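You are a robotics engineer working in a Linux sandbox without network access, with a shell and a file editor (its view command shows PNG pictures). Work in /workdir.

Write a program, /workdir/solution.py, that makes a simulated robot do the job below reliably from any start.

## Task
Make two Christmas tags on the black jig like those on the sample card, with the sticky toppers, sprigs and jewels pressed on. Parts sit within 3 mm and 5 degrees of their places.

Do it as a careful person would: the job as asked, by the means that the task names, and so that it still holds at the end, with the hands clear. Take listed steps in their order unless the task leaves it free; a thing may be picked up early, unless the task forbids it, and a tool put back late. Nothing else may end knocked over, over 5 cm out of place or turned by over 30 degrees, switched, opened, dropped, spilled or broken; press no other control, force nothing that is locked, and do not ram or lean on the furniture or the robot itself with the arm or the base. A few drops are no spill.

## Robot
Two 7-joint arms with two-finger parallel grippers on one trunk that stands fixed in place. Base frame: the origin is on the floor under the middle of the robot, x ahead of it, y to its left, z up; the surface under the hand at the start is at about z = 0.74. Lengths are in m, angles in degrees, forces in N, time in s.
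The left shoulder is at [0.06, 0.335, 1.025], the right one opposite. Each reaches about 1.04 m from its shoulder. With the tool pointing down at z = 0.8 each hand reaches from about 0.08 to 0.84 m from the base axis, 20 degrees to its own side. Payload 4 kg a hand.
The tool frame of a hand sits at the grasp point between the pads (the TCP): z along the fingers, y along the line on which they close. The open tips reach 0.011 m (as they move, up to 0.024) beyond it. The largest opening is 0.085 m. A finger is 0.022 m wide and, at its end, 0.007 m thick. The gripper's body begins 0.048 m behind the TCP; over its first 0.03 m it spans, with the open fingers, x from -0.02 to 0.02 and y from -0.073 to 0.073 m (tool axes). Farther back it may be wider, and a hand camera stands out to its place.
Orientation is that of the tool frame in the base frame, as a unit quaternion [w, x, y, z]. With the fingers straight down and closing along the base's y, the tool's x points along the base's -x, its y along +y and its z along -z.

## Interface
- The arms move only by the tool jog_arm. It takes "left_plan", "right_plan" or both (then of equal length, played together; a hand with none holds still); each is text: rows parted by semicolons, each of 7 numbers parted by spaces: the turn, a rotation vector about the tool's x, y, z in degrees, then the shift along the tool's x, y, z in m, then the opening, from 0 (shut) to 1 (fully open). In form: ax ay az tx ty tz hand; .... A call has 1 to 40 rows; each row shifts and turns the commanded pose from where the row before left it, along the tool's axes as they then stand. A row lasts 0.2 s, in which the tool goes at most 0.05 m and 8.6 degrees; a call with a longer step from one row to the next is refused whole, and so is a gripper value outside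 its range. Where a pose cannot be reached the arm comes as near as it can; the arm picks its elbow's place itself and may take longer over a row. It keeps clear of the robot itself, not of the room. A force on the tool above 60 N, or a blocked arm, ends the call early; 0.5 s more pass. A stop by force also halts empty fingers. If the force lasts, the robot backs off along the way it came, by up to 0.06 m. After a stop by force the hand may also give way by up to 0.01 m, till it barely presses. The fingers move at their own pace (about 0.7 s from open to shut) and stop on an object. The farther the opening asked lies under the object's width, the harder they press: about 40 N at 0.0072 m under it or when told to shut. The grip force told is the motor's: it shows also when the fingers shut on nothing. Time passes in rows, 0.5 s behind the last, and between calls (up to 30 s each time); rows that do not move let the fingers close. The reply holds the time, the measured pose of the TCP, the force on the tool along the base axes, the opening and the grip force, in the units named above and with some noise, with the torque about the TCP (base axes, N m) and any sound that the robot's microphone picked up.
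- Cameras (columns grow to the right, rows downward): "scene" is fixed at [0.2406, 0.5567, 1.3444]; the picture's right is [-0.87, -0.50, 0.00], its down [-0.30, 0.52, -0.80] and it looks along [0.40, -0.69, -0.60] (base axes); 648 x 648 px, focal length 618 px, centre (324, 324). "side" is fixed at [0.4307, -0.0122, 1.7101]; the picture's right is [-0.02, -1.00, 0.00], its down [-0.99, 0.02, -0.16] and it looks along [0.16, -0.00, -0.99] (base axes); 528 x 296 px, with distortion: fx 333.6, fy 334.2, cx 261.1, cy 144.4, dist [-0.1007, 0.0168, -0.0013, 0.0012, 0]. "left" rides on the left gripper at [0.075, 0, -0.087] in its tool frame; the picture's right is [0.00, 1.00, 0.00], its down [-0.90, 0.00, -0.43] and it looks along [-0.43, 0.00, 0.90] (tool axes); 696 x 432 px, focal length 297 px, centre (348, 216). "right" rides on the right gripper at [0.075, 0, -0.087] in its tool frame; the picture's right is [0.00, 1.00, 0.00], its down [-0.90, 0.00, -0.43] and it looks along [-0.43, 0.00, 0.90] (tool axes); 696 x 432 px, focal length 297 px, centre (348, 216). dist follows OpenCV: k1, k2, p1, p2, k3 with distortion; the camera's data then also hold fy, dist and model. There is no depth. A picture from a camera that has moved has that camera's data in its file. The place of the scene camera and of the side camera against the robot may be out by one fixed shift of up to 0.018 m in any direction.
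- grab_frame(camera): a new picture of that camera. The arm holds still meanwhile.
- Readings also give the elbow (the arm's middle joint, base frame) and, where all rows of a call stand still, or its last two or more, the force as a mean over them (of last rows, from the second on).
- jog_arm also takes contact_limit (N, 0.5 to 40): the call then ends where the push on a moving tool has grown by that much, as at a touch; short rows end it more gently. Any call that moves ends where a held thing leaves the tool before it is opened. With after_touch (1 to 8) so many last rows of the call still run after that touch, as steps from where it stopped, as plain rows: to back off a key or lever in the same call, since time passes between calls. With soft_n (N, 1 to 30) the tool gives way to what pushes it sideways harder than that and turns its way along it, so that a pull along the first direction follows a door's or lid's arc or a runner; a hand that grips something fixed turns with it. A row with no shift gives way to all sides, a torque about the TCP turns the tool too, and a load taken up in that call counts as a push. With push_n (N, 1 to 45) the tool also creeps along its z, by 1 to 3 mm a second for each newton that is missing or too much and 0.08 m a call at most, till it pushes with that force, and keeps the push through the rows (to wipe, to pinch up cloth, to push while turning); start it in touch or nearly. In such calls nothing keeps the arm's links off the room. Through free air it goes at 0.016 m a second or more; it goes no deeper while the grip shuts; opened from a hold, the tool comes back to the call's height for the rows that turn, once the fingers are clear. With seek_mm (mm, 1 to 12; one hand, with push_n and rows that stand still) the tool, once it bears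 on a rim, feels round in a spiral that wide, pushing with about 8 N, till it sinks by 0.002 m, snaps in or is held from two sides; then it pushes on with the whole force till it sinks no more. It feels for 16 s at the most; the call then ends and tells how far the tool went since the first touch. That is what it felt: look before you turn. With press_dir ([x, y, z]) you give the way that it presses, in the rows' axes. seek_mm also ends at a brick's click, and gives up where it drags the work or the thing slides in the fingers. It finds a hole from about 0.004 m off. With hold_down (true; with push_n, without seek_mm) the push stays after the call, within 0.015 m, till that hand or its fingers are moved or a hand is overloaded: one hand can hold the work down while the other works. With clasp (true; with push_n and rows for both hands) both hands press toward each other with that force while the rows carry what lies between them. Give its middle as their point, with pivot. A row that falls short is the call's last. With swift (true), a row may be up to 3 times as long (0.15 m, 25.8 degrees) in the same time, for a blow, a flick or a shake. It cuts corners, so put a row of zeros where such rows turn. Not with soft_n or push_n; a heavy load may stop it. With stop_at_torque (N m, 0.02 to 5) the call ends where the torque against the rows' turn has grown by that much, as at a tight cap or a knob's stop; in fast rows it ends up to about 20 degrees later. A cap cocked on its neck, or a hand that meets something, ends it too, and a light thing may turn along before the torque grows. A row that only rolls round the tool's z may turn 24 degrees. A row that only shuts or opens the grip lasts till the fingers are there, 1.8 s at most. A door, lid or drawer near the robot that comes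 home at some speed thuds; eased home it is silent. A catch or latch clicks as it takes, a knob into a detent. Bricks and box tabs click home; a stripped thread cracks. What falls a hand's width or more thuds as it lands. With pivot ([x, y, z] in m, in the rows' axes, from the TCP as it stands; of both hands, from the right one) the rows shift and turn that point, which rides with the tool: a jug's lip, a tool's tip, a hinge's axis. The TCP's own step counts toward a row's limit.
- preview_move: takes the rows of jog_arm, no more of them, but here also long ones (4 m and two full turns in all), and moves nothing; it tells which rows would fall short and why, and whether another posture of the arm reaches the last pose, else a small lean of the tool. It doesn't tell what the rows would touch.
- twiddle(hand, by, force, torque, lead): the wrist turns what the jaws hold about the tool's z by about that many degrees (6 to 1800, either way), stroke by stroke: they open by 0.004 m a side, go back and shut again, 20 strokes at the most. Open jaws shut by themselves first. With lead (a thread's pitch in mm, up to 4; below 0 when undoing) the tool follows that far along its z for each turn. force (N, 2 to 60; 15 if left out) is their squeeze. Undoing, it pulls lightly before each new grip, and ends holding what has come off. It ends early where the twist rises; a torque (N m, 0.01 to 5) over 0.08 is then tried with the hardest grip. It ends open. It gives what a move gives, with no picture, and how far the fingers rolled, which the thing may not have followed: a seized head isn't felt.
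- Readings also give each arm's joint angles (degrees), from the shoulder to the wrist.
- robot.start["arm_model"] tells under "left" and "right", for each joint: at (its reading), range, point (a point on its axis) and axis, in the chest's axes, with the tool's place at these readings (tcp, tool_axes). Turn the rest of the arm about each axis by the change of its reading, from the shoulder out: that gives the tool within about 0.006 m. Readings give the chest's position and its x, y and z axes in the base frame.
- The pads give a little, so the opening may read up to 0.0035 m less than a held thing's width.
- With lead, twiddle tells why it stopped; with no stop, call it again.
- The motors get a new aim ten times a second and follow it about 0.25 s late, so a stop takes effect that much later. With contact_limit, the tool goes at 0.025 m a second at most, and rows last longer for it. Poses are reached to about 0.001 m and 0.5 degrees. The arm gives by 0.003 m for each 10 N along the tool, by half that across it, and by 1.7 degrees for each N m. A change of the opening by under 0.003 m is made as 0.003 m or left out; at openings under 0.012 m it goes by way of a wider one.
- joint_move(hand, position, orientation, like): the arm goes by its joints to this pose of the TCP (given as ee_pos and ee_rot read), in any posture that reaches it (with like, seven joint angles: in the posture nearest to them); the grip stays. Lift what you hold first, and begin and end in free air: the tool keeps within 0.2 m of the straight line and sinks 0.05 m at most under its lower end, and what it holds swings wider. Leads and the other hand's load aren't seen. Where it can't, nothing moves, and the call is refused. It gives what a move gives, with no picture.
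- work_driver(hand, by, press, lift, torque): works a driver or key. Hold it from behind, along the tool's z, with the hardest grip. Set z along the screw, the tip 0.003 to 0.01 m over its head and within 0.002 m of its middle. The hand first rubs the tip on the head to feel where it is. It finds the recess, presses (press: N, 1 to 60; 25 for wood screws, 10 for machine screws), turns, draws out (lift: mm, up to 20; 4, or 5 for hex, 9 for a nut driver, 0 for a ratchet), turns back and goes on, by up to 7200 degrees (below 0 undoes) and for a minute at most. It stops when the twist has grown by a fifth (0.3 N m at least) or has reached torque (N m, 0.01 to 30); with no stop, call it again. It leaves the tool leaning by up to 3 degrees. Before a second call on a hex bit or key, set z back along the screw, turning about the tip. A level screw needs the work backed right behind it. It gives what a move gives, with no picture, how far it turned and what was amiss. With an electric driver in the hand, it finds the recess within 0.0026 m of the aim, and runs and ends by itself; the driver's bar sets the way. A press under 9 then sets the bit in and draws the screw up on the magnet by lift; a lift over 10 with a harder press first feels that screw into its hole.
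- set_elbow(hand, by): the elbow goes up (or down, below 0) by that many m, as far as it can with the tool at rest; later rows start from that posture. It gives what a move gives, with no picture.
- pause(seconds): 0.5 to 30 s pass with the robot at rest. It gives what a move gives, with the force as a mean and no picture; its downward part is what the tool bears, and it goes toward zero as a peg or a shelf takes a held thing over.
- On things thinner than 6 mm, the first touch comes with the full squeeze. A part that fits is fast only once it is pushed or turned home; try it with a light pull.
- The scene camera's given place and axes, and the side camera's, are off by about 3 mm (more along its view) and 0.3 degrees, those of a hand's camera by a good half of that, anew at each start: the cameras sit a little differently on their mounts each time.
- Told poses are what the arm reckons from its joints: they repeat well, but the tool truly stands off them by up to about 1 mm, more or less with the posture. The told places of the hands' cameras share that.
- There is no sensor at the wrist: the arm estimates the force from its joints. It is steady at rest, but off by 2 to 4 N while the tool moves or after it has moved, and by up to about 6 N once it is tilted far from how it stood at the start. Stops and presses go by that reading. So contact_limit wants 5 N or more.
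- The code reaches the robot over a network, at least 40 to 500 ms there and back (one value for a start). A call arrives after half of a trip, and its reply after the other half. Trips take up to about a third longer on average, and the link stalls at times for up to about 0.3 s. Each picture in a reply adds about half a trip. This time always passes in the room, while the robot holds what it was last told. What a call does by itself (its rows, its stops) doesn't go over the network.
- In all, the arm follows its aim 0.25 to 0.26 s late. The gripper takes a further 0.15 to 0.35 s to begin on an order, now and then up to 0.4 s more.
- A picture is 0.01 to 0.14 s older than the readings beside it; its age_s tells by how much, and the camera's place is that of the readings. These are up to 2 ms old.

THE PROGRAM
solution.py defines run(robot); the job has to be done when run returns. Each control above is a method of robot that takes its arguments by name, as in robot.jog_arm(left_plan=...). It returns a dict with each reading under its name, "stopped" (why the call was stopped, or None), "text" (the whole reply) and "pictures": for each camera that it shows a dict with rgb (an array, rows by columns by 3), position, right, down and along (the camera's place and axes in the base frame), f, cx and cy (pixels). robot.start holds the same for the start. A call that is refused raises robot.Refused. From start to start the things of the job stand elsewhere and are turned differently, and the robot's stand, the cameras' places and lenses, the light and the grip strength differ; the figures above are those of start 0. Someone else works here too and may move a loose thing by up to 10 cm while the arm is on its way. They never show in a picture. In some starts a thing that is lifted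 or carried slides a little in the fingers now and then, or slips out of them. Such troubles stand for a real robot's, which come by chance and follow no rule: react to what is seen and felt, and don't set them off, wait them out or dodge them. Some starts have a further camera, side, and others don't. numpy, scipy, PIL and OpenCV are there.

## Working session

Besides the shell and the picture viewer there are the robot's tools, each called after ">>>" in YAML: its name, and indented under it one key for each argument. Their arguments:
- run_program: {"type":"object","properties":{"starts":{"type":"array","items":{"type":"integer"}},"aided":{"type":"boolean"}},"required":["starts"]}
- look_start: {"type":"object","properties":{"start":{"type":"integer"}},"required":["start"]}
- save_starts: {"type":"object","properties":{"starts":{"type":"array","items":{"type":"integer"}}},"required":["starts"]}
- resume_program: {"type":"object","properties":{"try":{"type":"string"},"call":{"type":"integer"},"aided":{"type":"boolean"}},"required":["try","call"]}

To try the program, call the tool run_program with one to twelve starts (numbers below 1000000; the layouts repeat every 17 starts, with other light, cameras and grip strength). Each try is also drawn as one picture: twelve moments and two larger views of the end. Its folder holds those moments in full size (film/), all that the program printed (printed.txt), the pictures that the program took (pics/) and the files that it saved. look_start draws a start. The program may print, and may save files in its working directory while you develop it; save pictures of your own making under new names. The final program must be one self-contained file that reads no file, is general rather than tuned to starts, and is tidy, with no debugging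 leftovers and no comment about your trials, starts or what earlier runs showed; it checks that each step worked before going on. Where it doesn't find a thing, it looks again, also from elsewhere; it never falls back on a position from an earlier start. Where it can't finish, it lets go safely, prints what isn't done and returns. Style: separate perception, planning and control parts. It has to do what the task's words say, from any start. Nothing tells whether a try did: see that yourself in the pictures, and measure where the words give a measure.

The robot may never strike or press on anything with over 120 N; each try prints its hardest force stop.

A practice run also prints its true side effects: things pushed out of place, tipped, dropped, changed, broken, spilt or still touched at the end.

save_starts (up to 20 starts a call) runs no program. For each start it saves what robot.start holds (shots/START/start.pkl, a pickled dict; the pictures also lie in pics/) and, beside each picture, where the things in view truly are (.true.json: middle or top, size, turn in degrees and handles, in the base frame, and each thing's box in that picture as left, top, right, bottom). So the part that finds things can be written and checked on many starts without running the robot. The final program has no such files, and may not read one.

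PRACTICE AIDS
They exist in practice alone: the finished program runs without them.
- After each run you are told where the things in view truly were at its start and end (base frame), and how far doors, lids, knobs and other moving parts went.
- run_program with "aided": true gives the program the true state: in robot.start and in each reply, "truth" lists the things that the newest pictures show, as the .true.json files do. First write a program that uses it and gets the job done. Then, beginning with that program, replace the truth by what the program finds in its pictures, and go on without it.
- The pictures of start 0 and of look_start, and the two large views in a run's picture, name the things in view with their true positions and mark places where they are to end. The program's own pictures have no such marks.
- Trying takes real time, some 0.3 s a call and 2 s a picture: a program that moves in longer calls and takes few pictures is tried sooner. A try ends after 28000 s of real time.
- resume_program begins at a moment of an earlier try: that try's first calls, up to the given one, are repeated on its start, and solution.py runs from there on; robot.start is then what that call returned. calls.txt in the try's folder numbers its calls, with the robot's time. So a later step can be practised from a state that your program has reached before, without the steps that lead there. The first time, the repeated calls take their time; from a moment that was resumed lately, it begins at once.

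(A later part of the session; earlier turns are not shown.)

```bash
cd /workdir && cat src/b_perception.py && sed -n 112,130p src/f_job.py && cat dev.py tmp/xlib.py tmp/tilt.py tmp/ed.py dv.py
```

```text
# --------------------------------------------------------------------------------------
# Perception: pictures
# --------------------------------------------------------------------------------------

class View:
    """A picture from a hand camera that can be read at points in space."""

    def __init__(self, picture, tool, opening, mount_error, gains):
        """tool is the TCP's place and axes, mount_error the camera's offset from its told place
        in tool axes, and gains undo its colour cast."""
        self.tool = tool
        self.axes = np.array([picture["right"], picture["down"], picture["along"]], float)
        self.told_origin = np.array(picture["position"], float)
        self.mount_error = mount_error
        self.focal = picture["f"]
        self.centre = np.array([picture["cx"], picture["cy"]]) - 0.5
        rgb = cv2.GaussianBlur((picture["rgb"] * gains).astype(np.float32), (0, 0), 0.6)
        self.image = np.dstack([rgb, self._past_the_gripper(rgb.shape[:2], opening)])

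    @property
    def origin(self):
        return self.told_origin + self.tool[1] @ self.mount_error

    def _pixels(self, points):
        local = (points - self.origin) @ self.axes.T
        return local[..., :2] / np.maximum(local[..., 2:], 1e-3) * self.focal + self.centre

    def _past_the_gripper(self, shape, opening):
        """1 where the picture shows the room, 0 where it shows the gripper."""
        gap, tip = opening / 2 - 0.5 * MM, tip_reach(opening)
        blocks = [((-0.02, 0.02), (-0.04, 0.04), (-0.07, -0.055))]
        for side in (-1, 1):
            blocks += [((-0.0115, 0.0115), (side * gap, side * (gap + 0.009)), (tip - 0.04, tip)),
                       ((-0.009, 0.009), (side * gap, side * (gap + 0.015)), (tip - 0.04, tip - 0.006)),
                       ((-0.015, 0.016), (side * (gap + 0.001), side * (gap + 0.018)), (-0.06, tip - 0.036)),
                       ((-0.02, 0.021), (side * (gap + 0.002), side * (gap + 0.036)), (-0.06, tip - 0.049))]
        mask = np.ones(shape, np.float32)
        for block in blocks:
            corners = np.array(list(itertools.product(*block))) @ self.tool[1].T + self.tool[0]
            cv2.fillConvexPoly(mask, cv2.convexHull(self._pixels(corners).round().astype(np.int32)), 0)
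        return mask

    def read(self, points):
        """Colours at an array of points (rows, columns, 3), and which of them are in sight."""
        pixels = self._pixels(points).astype(np.float32)
        values = cv2.remap(self.image, pixels[..., 0], pixels[..., 1], cv2.INTER_LINEAR)
        return values[..., :3], values[..., 3] > 0.99

    def from_above(self, middle, radius, z, step):
        """The level z round middle as a map: its points, colours and which are in sight."""
        ticks = np.arange(-radius, radius, step)
        x, y = np.meshgrid(middle[0] + ticks, middle[1] + ticks, indexing="ij")
        points = np.dstack([x, y, np.full_like(x, z)])
        return (points, *self.read(points))


def chroma(rgb):
    """Colour without brightness."""
    return (rgb + 4) / (rgb + 4).sum(axis=-1, keepdims=True)


def contrast(first, second):
    """How much two colours differ: 0 for not at all, toward 1 for a strong edge."""
    step = np.linalg.norm(first - second, axis=-1) / ((first + second).mean(axis=-1) / 2 + 40)
    return step / (step + 0.25)


def colour_contrast(first, second):
    """Like contrast, but a change of hue counts for much more than one of brightness."""
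    hue = np.linalg.norm(chroma(first) - chroma(second), axis=-1) / 0.04
    brightness = np.log((first.sum(axis=-1) + 30) / (second.sum(axis=-1) + 30)) / 0.35
    step = np.hypot(hue, brightness)
    return step / (step + 1.5)


def weighted_mean(values, weights):
    return (values * weights).sum(axis=1) / np.maximum(weights.sum(axis=1), 1e-6)


class Drawing:
    """A small top view of a thing, in mm about its middle."""
    STEP = 0.125

    def __init__(self, half_size):
        self.half = int(half_size / self.STEP)
        self.rgb = np.zeros((2 * self.half + 1, 2 * self.half + 1, 3), np.uint8)

    @property
    def mask(self):
        return self.rgb.any(axis=2)

    def _cells(self, points):
        return (np.array(points, float)[:, ::-1] / self.STEP + self.half).round().astype(np.int32)

    def polygon(self, colour, corners):
        cv2.fillPoly(self.rgb, [self._cells(corners)], colour)

    def box(self, colour, x, y, half_x, half_y):
        self.polygon(colour, [(x + a * half_x, y + b * half_y) for a, b in ((1, 1), (1, -1), (-1, -1), (-1, 1))])

    def stroke(self, colour, width, points):
        """A smooth line through points; a single point gives a dot."""
        points = np.array(points, float)
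        if len(points) > 2:
            along = np.r_[0, np.cumsum(np.linalg.norm(np.diff(points, axis=0), axis=1) ** 0.5)]
            points = CubicSpline(along, points, bc_type="natural")(np.linspace(0, along[-1], 200))
        cells = self._cells(np.vstack([points, points[-1:]]))
        cv2.polylines(self.rgb, [cells], False, colour, int(width / self.STEP))

    def backing(self, colour, border, rounding=2.0):
        """Lay a sheet under what is drawn, cut out with this border."""
        grown = ndimage.distance_transform_edt(~self.mask) * self.STEP < border + rounding
        sheet = ndimage.distance_transform_edt(ndimage.binary_fill_holes(grown)) * self.STEP > rounding
        self.rgb[sheet & ~self.mask] = colour

    def outline(self):
        """Points along the outer edge, in m."""
        contours, _ = cv2.findContours(self.mask.astype(np.uint8), cv2.RETR_EXTERNAL, cv2.CHAIN_APPROX_NONE)
        return (max(contours, key=len)[::4, 0, ::-1] - self.half) * self.STEP * MM

    def render(self, step, yaw=0.0):
        """Colours and mask on a grid of this step (m), for the thing turned by yaw."""
        shrink = self.STEP * MM / step
        size = 2 * int(self.half * shrink / 2) * 2 + 1
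        layers = np.dstack([self.rgb, self.mask]).astype(np.float32)
        layers = cv2.resize(layers, (2 * size, 2 * size), interpolation=cv2.INTER_AREA)
        scale = shrink * len(self.rgb) / (2 * size)
        matrix = cv2.getRotationMatrix2D((size - 0.5, size - 0.5), np.degrees(yaw), scale)
        matrix[:, 2] += (size - 1) / 2 - (size - 0.5)
        layers = cv2.warpAffine(layers, matrix, (size, size))
        return layers[..., :3] / np.maximum(layers[..., 3:], 1e-3), layers[..., 3] > 0.8


    def prepare(self):
        for arm in self.arms.values():
            arm.unfold()
        self.jig = self.find_fixture(JIG, [(0.55, -0.02), (0.5, 0.15), (0.5, -0.2), (0.65, 0.1), (0.4, -0.05)])
        spots = self.jig[:2] + [(0.08, 0), (0.08, 0.08), (0.08, -0.08), (0, 0.2), (0, -0.2)]
        self.card = self.find_fixture(SAMPLE_CARD, spots)
        for tag in TAGS:
            self.calibrate(self.arm(self.side_of(compose(self.card, SAMPLE_TAGS[tag.shape]))))
            self.read_sample(tag)

    # ---- Finding a loose part ----

    def settled_things(self):
        """Shapes and poses of the sample's parts and of those in their places."""
        return [(task.part.shape, pose) for task in self.tasks for pose in (task.sample, task.pose) if pose is not None]

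    def may_be_loose(self, shape, view, pose):
        """Whether a sighting is on the bench and not of a settled thing of this shape."""
        return relative(self.jig, pose)[0] < BENCH_DEPTH and all(


# ======== development logging (not part of the final program) ========
import pickle, time as _time
def _f(p): return None if p is None else '(%.1f %.1f %.1f %.1f)' % (*(np.array(p[:3]) * 1e3), np.degrees(wrap(p[3])))
_STATE = {'n': 0, 'truth': None, 'tag': '', 'calls': 0, 'arms': {}}
_NAMES = {'berry sprig': 'berry', 'fir sprig': 'fir sprig', 'white topper': 'white joy', 'gold topper': 'gold joy', 'silver jewel': 'silver jewel', 'gold jewel': 'gold jewel', 'rainbow tag': 'thick rainbow', 'burgundy tag': 'thick burgundy'}
def _true(shape, pose):
    c = [t for t in _STATE['truth'] or [] if _NAMES.get(shape.name, '#') in t['name']]
    return min(c, key=lambda t: apart(t['centre'], pose)) if c else None
def _truth(shape, pose):
    t = _true(shape, pose)
    return 'TRUE %d %d z%d yaw %d tilt %s' % (round(t['centre'][0]*1e3), round(t['centre'][1]*1e3), round(t['foot_top_z'][0]*1e3), t['yaw'] + 90, t['tilt']) if t else ''
class _Robot:
    def __init__(s, r): s._r = r; s.start = r.start; s.Refused = r.Refused
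    def __getattr__(s, k):
        f = getattr(s._r, k)
        def g(**a):
            r = f(**a)
            _STATE['calls'] += 1
            h = 'left' if 'left_plan' in a or a.get('hand') == 'left' else 'right'
            if k in ('jog_arm', 'joint_move'):
                rows = a.get(h + '_plan', '').split(';')
                tot = np.array([[float(x) for x in row.split()] for row in rows]).sum(0)[3:6] * 1e3 if k == 'jog_arm' else np.zeros(3)
                with open('log.txt', 'a') as o: print(_STATE['calls'], r['clock'], h, len(rows), 'G' if 'contact_limit' in a else '-', tot.round(1).tolist(), r[h + '_ee_pos'], 'F', r[h + '_wrist_force'], 'w', r[h + '_grip_width'], r[h + '_grip_force'], (r['stopped'] or '')[:90], file=o)
            if k == 'grab_frame': _STATE['truth'] = r.get('truth')
            elif k == 'preview_move':
                if 'fall short' in r['text']: print('      preview:', r['text'][:160].replace('\n', ' '))
            elif r.get('stopped') and 'as much as was asked' not in r['stopped']: print('      STOP call %d t=%s' % (_STATE['calls'], r['clock']), r[h + '_ee_pos'], r['stopped'][:100])
            return r
        return g
def _wrap(cls, name, after):
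    f = getattr(cls, name)
    def g(self, *a, **k):
        r = f(self, *a, **k); after(self, r, *a, **k); return r
    setattr(cls, name, g)
def _look2(self):
    picture = dict(self.robot.grab_frame(camera=self.name)["pictures"][self.name])
    picture["position"] = np.array(picture["position"]) - self.height_error * UP
    import inspect as _i
    who = [f.function for f in _i.stack()[1:3] if f.function not in ('look_from',)][0]
    _STATE['n'] += 1
    small = dict(picture); small['rgb'] = cv2.imencode('.png', picture['rgb'])[1]
    pickle.dump(dict(picture=small, tool=self.tool, width=self.width, mount=self.mount_error, gains=self.gains, truth=_STATE['truth'], who=who, task=_STATE['tag'], side=self.side, call=_STATE['calls']), open('v%03d_%s.pkl' % (_STATE['n'], who), 'wb'))
    return View(picture, self.tool, self.width, self.mount_error, self.gains)
Arm.look = _look2
_wrap(Job, 'find_fixture', lambda s, r, sh, sp: print(sh.name, _f(r)))
_wrap(Job, 'calibrate', lambda s, r, a: print('calib', a.name, 'h %.1f' % (a.height_error * 1e3), 'mount', (a.mount_error * 1e3).round(1), 'gains', a.gains.round(2), 'jig', _f(s.jig), 't', a.reading['clock']))
_wrap(Job, 'read_sample', lambda s, r, t: print('sample v%d' % _STATE['n'], ' '.join('%s(%.1f %.1f %.1f)' % (k.part.shape.name[:6], *k.place[:2] * 1e3, np.degrees(k.place[3])) for k in s.tasks if k.base and k.base.part is t)))
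_wrap(Job, 'approach', lambda s, r, a, t, v, g: print('   approach v%d' % _STATE['n'], _f(g), '->', r and '%s grip %s pitch %.0f spin %.0f off %.1f gap %.1f' % (_f(r[0]), _f(r[1].grip.pose), np.degrees(r[1].grip.pitch), np.degrees(r[1].spin), np.hypot(*r[1].offset[:2]) * 1e3, r[1].gap * 1e3), _truth(t.part.shape, g)))
_wrap(Arm, 'grasp', lambda s, r, w: print('   grasp', r, 'call', _STATE['calls'], 'want %.1f got %.1f force %s' % (w * 1e3, s.width * 1e3, s.reading[s.name + '_grip_force']), 'at', _f(s.pose)))
_wrap(Arm, 'push', lambda s, r, *a, **k: print('   push %.1f N z %.1f' % (r[0], r[1] * 1e3), _f(s.pose)))
_wrap(Job, 'inspect', lambda s, r, t: print('   inspect', r, 'call', _STATE['calls']) if not r else None)
_track, _tri, _held = track, triangulate, track_held
def track(shape, view, guess, **k):
    p, q = _track(shape, view, guess, **k)
    extra = ' freez %.1f' % ((refine(shape, [view], p, 0.4 * MM, free_height=True)[2] - p[2]) * 1e3) if isinstance(shape, Tag) else ''
    print('      track v%d' % _STATE['n'], shape.name, 'rel', _f(relative(guess, p)), 'abs', _f(p), 'q %.2f' % q + extra, _truth(shape, p))
    return p, q
def track_held(shape, view, gripped, yaw, floor):
    p, q = _held(shape, view, gripped, yaw, floor)
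    print('      held v%d' % _STATE['n'], 'slide', _f(relative(np.r_[gripped[:3], yaw], p + [0, 0, 0, yaw - gripped[3]])), 'abs', _f(p), 'q %.2f' % q, _truth(shape, p))
    return p, q
def triangulate(shape, s):
    p = _tri(shape, s); print('      tri', _f(p), 'q', ['%.2f' % shape.quality(v, p) for v, _ in s]); return p
_feel = Arm.feel_down
def _feel2(self, z, **k):
    r = _feel(self, z, **k)
    if r: print('      touch (to %.1f)' % (z * 1e3), _f(self.pose), self.reading[self.name + '_wrist_force'])
    return r
Arm.feel_down = _feel2
_co = Job.attempt
def _co2(self, task):
    _STATE['tag'] = str(task); print('==', task, 'try', task.tries, _f(self.target(task)), 't', max(a.reading['clock'] for a in self.arms.values()), 'cpu %.0f' % _time.process_time(), 'call', _STATE['calls']); _co(self, task)
Job.attempt = _co2
def run(robot):
    job = Job(_Robot(robot)); job.run()
    pickle.dump([(str(t), t.place, t.pose) for t in job.tasks], open('tasks.pkl', 'wb'))

def _f(p): return '(%.1f %.1f %.1f %.1f)' % (*(np.array(p[:3]) * 1e3), np.degrees(wrap(p[3])))
def mkarm(robot, side, h=0.0):
    robot.start.update(robot.pause(seconds=0.5)) if isinstance(robot.start, dict) else None
    arm = Arm(robot, side); arm.set_height(h); return arm
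def truth(robot, arm):
    return robot.grab_frame(camera=arm.name)['truth']
def near(ts, name, p):
    c = [t for t in ts if name in t['name']]
    return min(c, key=lambda t: apart(t['centre'], p)) if c else None
def ft(t): return t and '%d %d z%d-%d t%d' % (*(np.array(t['centre'][:2] + t['foot_top_z']) * 1e3).round(), t['tilt'])
def go(arm, p, tol=.0006):
    for i in range(4):
        a = arm._stance(arm.aim)[0]; e = p - arm.pose; e[3] = wrap(e[3])
        if abs(e[:3]).max() < tol: break
        arm._play(arm._path([(a + e, 0)] * 2, .004))
class LogRobot:
    def __init__(s, r): s._r = r; s.start = r.start; s.Refused = r.Refused; s.n = 0
    def __getattr__(s, k):
        f = getattr(s._r, k)
        def g(**a):
            r = f(**a); s.n += 1
            h = 'left' if 'left_plan' in a else 'right'
            if k == 'jog_arm':
                rows = a[h + '_plan'].split(';'); tot = np.array([[float(x) for x in row.split()] for row in rows]).sum(0)[3:6] * 1e3
                with open('log.txt', 'a') as o: print(s.n, r['clock'], h, len(rows), [x for x in a if 'plan' not in x], tot.round(1).tolist(), r[h + '_ee_pos'], 'F', r[h + '_wrist_force'], 'w', r[h + '_grip_width'], r[h + '_grip_force'], (r['stopped'] or '')[:90], [v for kk, v in r.items() if 'reach' in kk or 'sound' in kk or 'hear' in kk], file=o)
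            return r
        return g

def tilt_test(robot, arms, tags):
    """Stand each tag on edge and tell which trimmings stay on. tags: side -> pose."""
    for side, pose in tags.items():
        arm = arms[side]; arms[-side].park()
        def state():
            ts = robot.grab_frame(camera=arm.name)['truth']
            tag = min((t for t in ts if 'thick' in t['name']), key=lambda t: np.linalg.norm(np.array(t['centre']) - arm.tool[0]))
            return tag, [(t['name'], round(1e3 * float(np.linalg.norm(np.array(t['centre']) - tag['centre']))), t['tilt']) for t in ts
                         if any(k in t['name'] for k in ('jewel', 'sprig', 'topper')) and np.linalg.norm(np.array(t['centre']) - tag['centre']) < .05]
        tcp = np.r_[pose[:2], .756 - .005 + tip_reach(.058), pose[3]]
        arm.travel(tcp + [0, 0, .03, 0], .066); _, before = state()
        arm.feel_down(tcp[2], step=.003); arm.settle(tcp, .0007); ok = arm.grasp(.058)
        arm.move((tcp + [0, 0, .02, 0], 0), step=.004)
        arm.move((np.array([.55, side * .2, .95, 0]), 0), step=.02)
        arm.move((np.array([.62, side * .2, .95, 0]), np.radians(80)), step=.02)
        arm.reading = robot.pause(seconds=2); tag, after = state()
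        print('TILT', tag['name'], tag['tilt'], 'kept %d of %d' % (sum(any(a[0] == b[0] and abs(a[1] - b[1]) < 3 for a in after) for b in before), len(before)), before, after)
        arm.move((np.array([.55, side * .2, .95, 0]), 0), step=.02)
        arm.move((np.array([.42, side * .15, .80, 0]), 0), step=.02); arm.set_down(); arm.release(); arm.park()
def sub(f,a,b):
    f='/workdir/src/'+f; s=open(f).read(); assert s.count(a)==1,(f,a,s.count(a)); open(f,'w').write(s.replace(a,b))
def between(f,a,b,new):
    f='/workdir/src/'+f; s=open(f).read(); assert s.count(a)==1,(f,a,s.count(a)); i=s.index(a); j=s.index(b,i+1) if b else len(s); open(f,'w').write(s[:i]+new+s[j:])
import sys,glob,pickle; sys.path.insert(0,'/workdir')
from main import *
import tools as T
def raw(run,n):
    f=glob.glob(f'/workdir/runs/{run}*/v{n:03d}_*.pkl')[0] if isinstance(n,int) else n
    d=pickle.load(open(f,'rb')); d['picture']['rgb']=cv2.imdecode(d['picture']['rgb'],1); return d
def view(run,n,mount=None):
    d=raw(run,n); v=View(d['picture'],d['tool'],d['width'],d['mount'] if mount is None else mount,d.get('gains',np.ones(3))); v.d=d; return v
def fmt(p): return '(%.1f %.1f %.1f %.1f)'%(*(np.array(p[:3])*1e3),np.degrees(p[3]))
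def gam(im,g=0.7): return (255*(np.clip(im,0,255)/255)**g).astype(np.uint8)
def crop(v,c,z,r=0.02,n=300):
    t=np.linspace(r,-r,n); x,y=np.meshgrid(c[0]+t,c[1]+t,indexing='ij')
    rgb,seen=v.read(np.dstack([x,y,np.full_like(x,z)])); rgb=gam(rgb); rgb[~seen]//=2; return np.ascontiguousarray(rgb)
def show(ims,n,name='tmp/m.png'): T.save('/workdir/'+name,T.grid(ims,n))

NAMES={'berry sprig': 'berry', 'fir sprig': 'fir sprig', 'white topper': 'white joy', 'gold topper': 'gold joy', 'silver jewel': 'silver jewel', 'gold jewel': 'gold jewel', 'rainbow tag': 'thick rainbow', 'burgundy tag': 'thick burgundy'}
SH={s.name:s for s in LOOSE_SHAPES}
def files(run,who=''): return sorted(glob.glob(f'/workdir/runs/{run}*/v???_{who}*.pkl'))
def shape_of(d): return SH[d['task'].split(' on ')[0]]
def trues(d,shape):
    return [(np.r_[t['centre'][:2],t['centre'][2]-shape.height/2,np.radians(t['yaw']+90)],t) for t in d['truth'] or [] if NAMES[shape.name] in t['name']]
def nearest(d,shape,p):
    c=trues(d,shape); return min(c,key=lambda t:apart(t[0],p)) if c else (None,None)
```

View /workdir/start0/pics/000_scene.png

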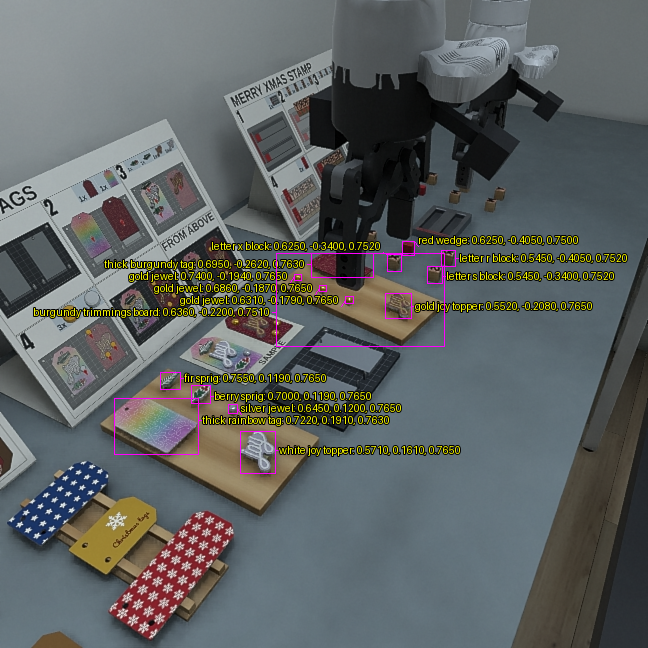

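```bash
cd /workdir && ls runs | tr '\n' ' '; grep -E "==|held|touch|grasp" runs/013_start1/printed.txt | cut -c1-150 | sed -n 8,70p
```

```text
002_start0 003_start0 004_start11 005_start11 006_start11 007_start0 008_start0 009_start1 009_start2 009_start3 009_start4 010_start4 011_start4 012_start1 012_start3 013_start1 013_start3 014_start1 015_start1 016_start1 017_start1 018_start1 019_start1 020_start1 021_start1       touch (to 763.5) (624.6 -16.7 769.9 0.5) [-0.5, -1.3, 0.6]
      held v17 slide (0.1 -0.0 0.0 -0.6) abs (624.4 -16.9 756.4 -0.0) q 0.90 TRUE 626 -18 z756 yaw 0 tilt 0
== rainbow tag try 1 (624.6 69.1 756.0 0.2) t 134.5 cpu 21 call 67
   grasp True call 82 want 58.0 got 57.6 force 18.9 at (688.4 243.4 775.3 0.3)
      held v22 slide (-0.1 -0.4 0.0 0.1) abs (623.0 68.2 766.7 0.1) q 0.97 TRUE 623 68 z767 yaw 0 tilt 0
      touch (to 763.3) (624.7 69.4 769.2 -0.2) [0.6, -1.1, 0.8]
      held v23 slide (0.0 0.1 0.0 0.1) abs (624.7 69.3 755.9 0.1) q 0.98 TRUE 625 69 z756 yaw 0 tilt 0
== gold topper on the burgundy tag try 1 (620.8 -16.4 758.0 -1.0) t 176.6 cpu 28 call 94
   grasp True call 108 want 39.5 got 40.8 force 19.4 at (574.6 -188.8 785.9 8.3)
      held v28 slide (-0.1 0.5 0.0 0.2) abs (622.2 -15.2 769.9 -0.9) q 0.67 TRUE 623 -17 z770 yaw 0 tilt 0
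      touch (to 775.9) (631.0 -20.7 781.7 -1.0) [-0.3, -1.0, 0.1]
      held v29 slide (-0.6 0.4 0.0 0.2) abs (620.9 -16.2 757.8 -0.9) q 0.67 TRUE 622 -18 z758 yaw 0 tilt 0
== berry sprig on the rainbow tag try 1 (583.2 77.7 758.0 0.3) t 216.8 cpu 36 call 122
   grasp True call 137 want 15.2 got 15.1 force 17.2 at (669.2 168.2 786.6 91.1)
      held v35 slide (0.0 0.4 0.0 -0.4) abs (582.3 77.2 770.5 0.0) q 0.59 TRUE 582 77 z771 yaw 0 tilt 0
      touch (to 776.6) (583.9 75.0 782.1 90.8) [0.2, -1.0, 1.0]
      held v36 slide (0.4 0.1 0.0 0.0) abs (584.1 77.3 757.5 0.4) q 0.57 TRUE 584 77 z758 yaw 0 tilt 0
== fir sprig on the rainbow tag try 1 (655.0 72.9 758.0 8.3) t 258.4 cpu 44 call 151
   grasp True call 164 want 32.8 got 33.6 force 19.2 at (723.9 172.1 786.4 0.5)
      held v42 slide (0.4 0.3 0.0 0.0) abs (653.9 74.0 768.1 8.3) q 0.80 TRUE 654 73 z768 yaw 8 tilt 0
      touch (to 776.4) (654.6 72.8 782.1 8.1) [0.2, -0.8, 0.2]
      held v43 slide (0.1 0.4 0.0 0.0) abs (654.5 72.8 757.7 8.3) q 0.83 TRUE 654 72 z758 yaw 8 tilt 0
== white topper on the rainbow tag try 1 (620.2 69.2 758.0 0.5) t 298.7 cpu 52 call 183
   grasp True call 198 want 40.1 got 40.3 force 19.1 at (548.4 204.9 785.0 0.2)
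      held v49 slide (-0.1 -0.5 0.0 -0.1) abs (620.6 68.3 769.1 0.8) q 0.51 TRUE 621 68 z769 yaw 1 tilt 0
      touch (to 775.0) (630.3 65.1 781.0 0.7) [0.8, -0.3, 0.8]
      held v50 slide (0.5 -0.6 0.0 -0.1) abs (620.7 68.5 758.0 0.8) q 0.53 TRUE 621 68 z758 yaw 1 tilt 0
== gold jewel on the burgundy tag try 1 (584.1 -10.6 758.0 0.2) t 339.9 cpu 60 call 217
   grasp True call 230 want 11.8 got 12.0 force 17.5 at (737.4 -118.1 786.7 8.0)
      held v56 slide (0.1 0.6 0.0 0.0) abs (583.8 -9.3 767.9 0.3) q 0.80 TRUE 585 -11 z768 yaw 2 tilt 0
      touch (to 776.7) (580.5 -11.3 783.0 -0.0) [-2.0, -1.2, 1.4]
      held v57 slide (-0.0 0.4 0.0 0.0) abs (584.1 -10.9 758.3 0.1) q 0.72 TRUE 585 -12 z758 yaw 2 tilt 0
== gold jewel on the burgundy tag try 1 (596.5 -33.8 758.0 0.3) t 380.3 cpu 67 call 244
   grasp True call 261 want 11.9 got 12.0 force 17.8 at (629.2 -136.2 786.1 17.0)
      held v63 slide (0.8 -0.4 0.0 0.0) abs (597.5 -33.5 767.2 0.4) q 0.66 TRUE 598 -34 z768 yaw 1 tilt 0
      touch (to 776.1) (592.8 -34.1 782.1 9.3) [-1.3, -1.0, -0.2]
      held v64 slide (0.7 1.5 0.0 0.0) abs (596.6 -32.1 758.0 0.4) q 0.62 TRUE 597 -34 z758 yaw 1 tilt 0
      touch (to 776.1) (592.5 -35.3 782.4 9.4) [-0.6, 0.1, -0.2]
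      held v65 slide (0.5 0.9 0.0 0.0) abs (596.2 -33.9 758.3 0.5) q 0.54 TRUE 597 -36 z758 yaw 1 tilt 0
== gold jewel on the burgundy tag try 1 (656.3 -2.1 758.0 0.2) t 429.5 cpu 76 call 285
   grasp True call 298 want 11.9 got 11.5 force 16.5 at (686.6 -125.5 786.5 -0.7)
      held v71 slide (-0.2 0.7 0.0 0.0) abs (655.8 -1.7 768.5 0.3) q 0.79 TRUE 656 -3 z768 yaw 2 tilt 0
      touch (to 776.5) (655.8 -2.1 782.4 -8.6) [-0.2, -1.1, -0.6]
      held v72 slide (0.2 0.6 0.0 0.0) abs (656.3 -1.7 757.9 0.3) q 0.97 TRUE 657 -3 z758 yaw 2 tilt 0
== silver jewel on the rainbow tag try 1 (593.8 50.9 758.0 0.6) t 465.9 cpu 83 call 311
   grasp True call 326 want 11.9 got 11.5 force 17.3 at (613.7 169.9 786.7 18.4)
      held v78 slide (-0.2 0.1 0.0 0.0) abs (593.5 50.3 769.4 0.8) q 0.95 TRUE 593 50 z770 yaw 109 tilt 0
      touch (to 776.7) (594.2 50.1 782.4 126.3) [1.1, -1.0, 0.6]
      held v79 slide (-0.0 0.3 0.0 0.0) abs (594.0 50.5 757.7 0.3) q 0.85 TRUE 594 50 z758 yaw 109 tilt 0
```

```bash
cd /workdir && sed -n '/^9[5-9] /,/^135 /p' runs/013_start1/log.txt | cut -c1-170; cat tmp/dev_nopress.py | tail -8; cat tmp/plan2.py | head -40
```

```text
95 180.6 left 16 - [120.3, 362.2, -175.0] [0.4187, 0.3781, 1.0031] F [0.1, -1.2, 1.6] w 0.0852 0.0 
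96 183.8 right 13 - [78.2, 307.2, 110.0] [0.6655, -0.1626, 0.8889] F [0.5, -1.4, -0.3] w 0.0852 0.1 
99 193.1 right 14 - [2.3, -100.8, 62.9] [0.5841, -0.2426, 0.8275] F [-0.4, -0.8, 0.2] w 0.0852 0.1 
101 194.9 right 4 - [0.0, 55.0, 22.0] [0.5765, -0.1881, 0.8044] F [-1.5, -1.2, -0.1] w 0.0463 0.1 
103 196.4 right 2 - [0.6, 0.1, 0.0] [0.5761, -0.1884, 0.8047] F [-1.2, -1.5, -0.5] w 0.0463 0.0 
104 197.6 right 3 G [0.0, 0.0, 10.6] [0.5762, -0.1882, 0.794] F [-1.1, -0.7, -0.4] w 0.0463 0.0 
105 198.3 right 1 G [1.3, -0.4, 0.0] [0.5745, -0.189, 0.7943] F [-1.4, -0.7, 0.6] w 0.0463 0.0 
106 200.0 right 5 G [0.0, 0.0, 9.6] [0.5748, -0.1887, 0.7842] F [-1.6, -0.3, -0.1] w 0.0463 0.1 
107 200.7 right 1 G [-0.2, -0.1, -0.5] [0.5745, -0.1889, 0.7852] F [-0.7, -0.6, -0.1] w 0.0463 0.1 
108 201.9 right 1 - [0.0, 0.0, 0.0] [0.5746, -0.1888, 0.7855] F [-0.4, -0.4, -0.1] w 0.0408 19.4 
109 204.8 right 12 - [-68.8, 164.1, -7.3] [0.6319, -0.0198, 0.7934] F [-1.1, -1.7, -0.6] w 0.0408 19.2 
111 206.0 right 2 G [1.4, -1.3, 3.4] [0.6298, -0.0215, 0.7895] F [-1.0, -1.0, -0.1] w 0.0408 19.5 
112 206.7 right 1 G [-0.5, 0.3, -0.4] [0.6309, -0.0208, 0.7897] F [-1.1, -0.6, -0.9] w 0.0408 19.5 
113 207.5 right 1 G [0.3, -0.2, -0.2] [0.6308, -0.0208, 0.7899] F [-0.4, -1.3, -1.2] w 0.0408 19.4 
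114 208.7 right 3 G [0.0, 0.0, 5.4] [0.6307, -0.0211, 0.7846] F [-1.0, -1.3, -0.1] w 0.0408 19.9 
115 211.2 right 10 G [0.0, 0.0, 9.1] [0.631, -0.0207, 0.7813] F [-0.3, -1.0, 0.1] w 0.0408 19.7 stopped in row 10 (right hand): the force on the tool changed by as much a
117 212.5 right 1 - [0.0, 0.0, 0.0] [0.631, -0.0207, 0.7813] F [-0.3, -0.9, -0.4] w 0.0444 0.0 
118 213.9 right 4 - [-0.3, 0.0, -43.3] [0.6306, -0.021, 0.8242] F [-0.7, -0.2, -1.0] w 0.0444 0.0 
119 215.3 right 2 - [-21.8, 4.4, 0.1] [0.6522, -0.0169, 0.8239] F [-0.5, -1.4, -0.1] w 0.0852 0.1 
121 216.8 right 2 - [-0.0, 0.2, 0.0] [0.6522, -0.0169, 0.824] F [-0.5, -1.4, -0.1] w 0.0852 0.0 
123 221.3 right 17 - [101.6, -410.7, -175.0] [0.4186, -0.3801, 0.9992] F [0.1, 0.3, -0.2] w 0.0852 0.0 
124 224.2 left 12 - [32.7, -282.8, 110.0] [0.6636, 0.2148, 0.8927] F [0.1, -0.3, 0.5] w 0.0852 0.0 
127 232.2 left 5 - [47.8, 50.3, 61.3] [0.6132, 0.1679, 0.8315] F [1.5, -0.8, 1.0] w 0.0852 0.1 
129 233.9 left 4 - [0.0, -55.0, 22.0] [0.668, 0.168, 0.8096] F [0.6, -0.1, 0.0] w 0.0223 0.0 
131 235.4 left 2 - [0.5, -0.7, 0.0] [0.6692, 0.1677, 0.809] F [0.5, -0.8, -0.9] w 0.0223 0.0 
132 236.8 left 4 G [0.0, 0.0, 12.6] [0.6689, 0.1678, 0.7968] F [1.1, -1.1, 1.0] w 0.0223 0.1 
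133 238.3 left 5 G [0.0, 0.0, 9.4] [0.669, 0.1679, 0.7869] F [-0.1, -1.1, 0.7] w 0.0223 0.1 
134 239.1 left 1 G [-0.2, -0.5, -0.5] [0.67, 0.1683, 0.7881] F [0.0, -0.4, 0.0] w 0.0223 0.1 
135 239.8 left 1 G [0.1, 0.4, 0.5] [0.6689, 0.1679, 0.7869] F [-0.2, -0.2, 0.1] w 0.0223 0.0 
_co = Job.attempt
def _co2(self, task):
    _STATE['tag'] = str(task); print('==', task, 'try', task.tries, _f(self.target(task)), 't', max(a.reading['clock'] for a in self.arms.values()), 'cpu %.0f' % _time.process_time(), 'call', _STATE['calls']); _co(self, task)
Job.attempt = _co2
def run(robot):
    job = Job(_Robot(robot)); job.run()
    pickle.dump([(str(t), t.place, t.pose) for t in job.tasks], open('tasks.pkl', 'wb'))
Job.press = lambda s, t: None
import sys; sys.path.insert(0,'.')
from main import *
pad=np.zeros(4); P=lambda x,y,a:np.array([x*MM,y*MM,0,np.radians(a)])
def table(part,tgt,laid):
    obs=np.vstack([pin_footprints(pad),footprints(laid)])
    print('shift',*['%5d'%s for s in range(-8,9,2)])
    for yaw in range(-90,91,9):
        print('%5d'%yaw,*['%5.1f'%(1e3*finger_clearance(tgt,make_grip(part,np.radians(yaw),0,s*MM,0,0),RELEASE_GAP,obs)) for s in range(-8,9,2)])
table(TRIMMINGS[RAINBOW_TAG][3],P(-31,-18,0),[(BERRY_SPRIG,P(-41,8.3,0)),(WHITE_TOPPER,P(-4.1,0,0))])
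```

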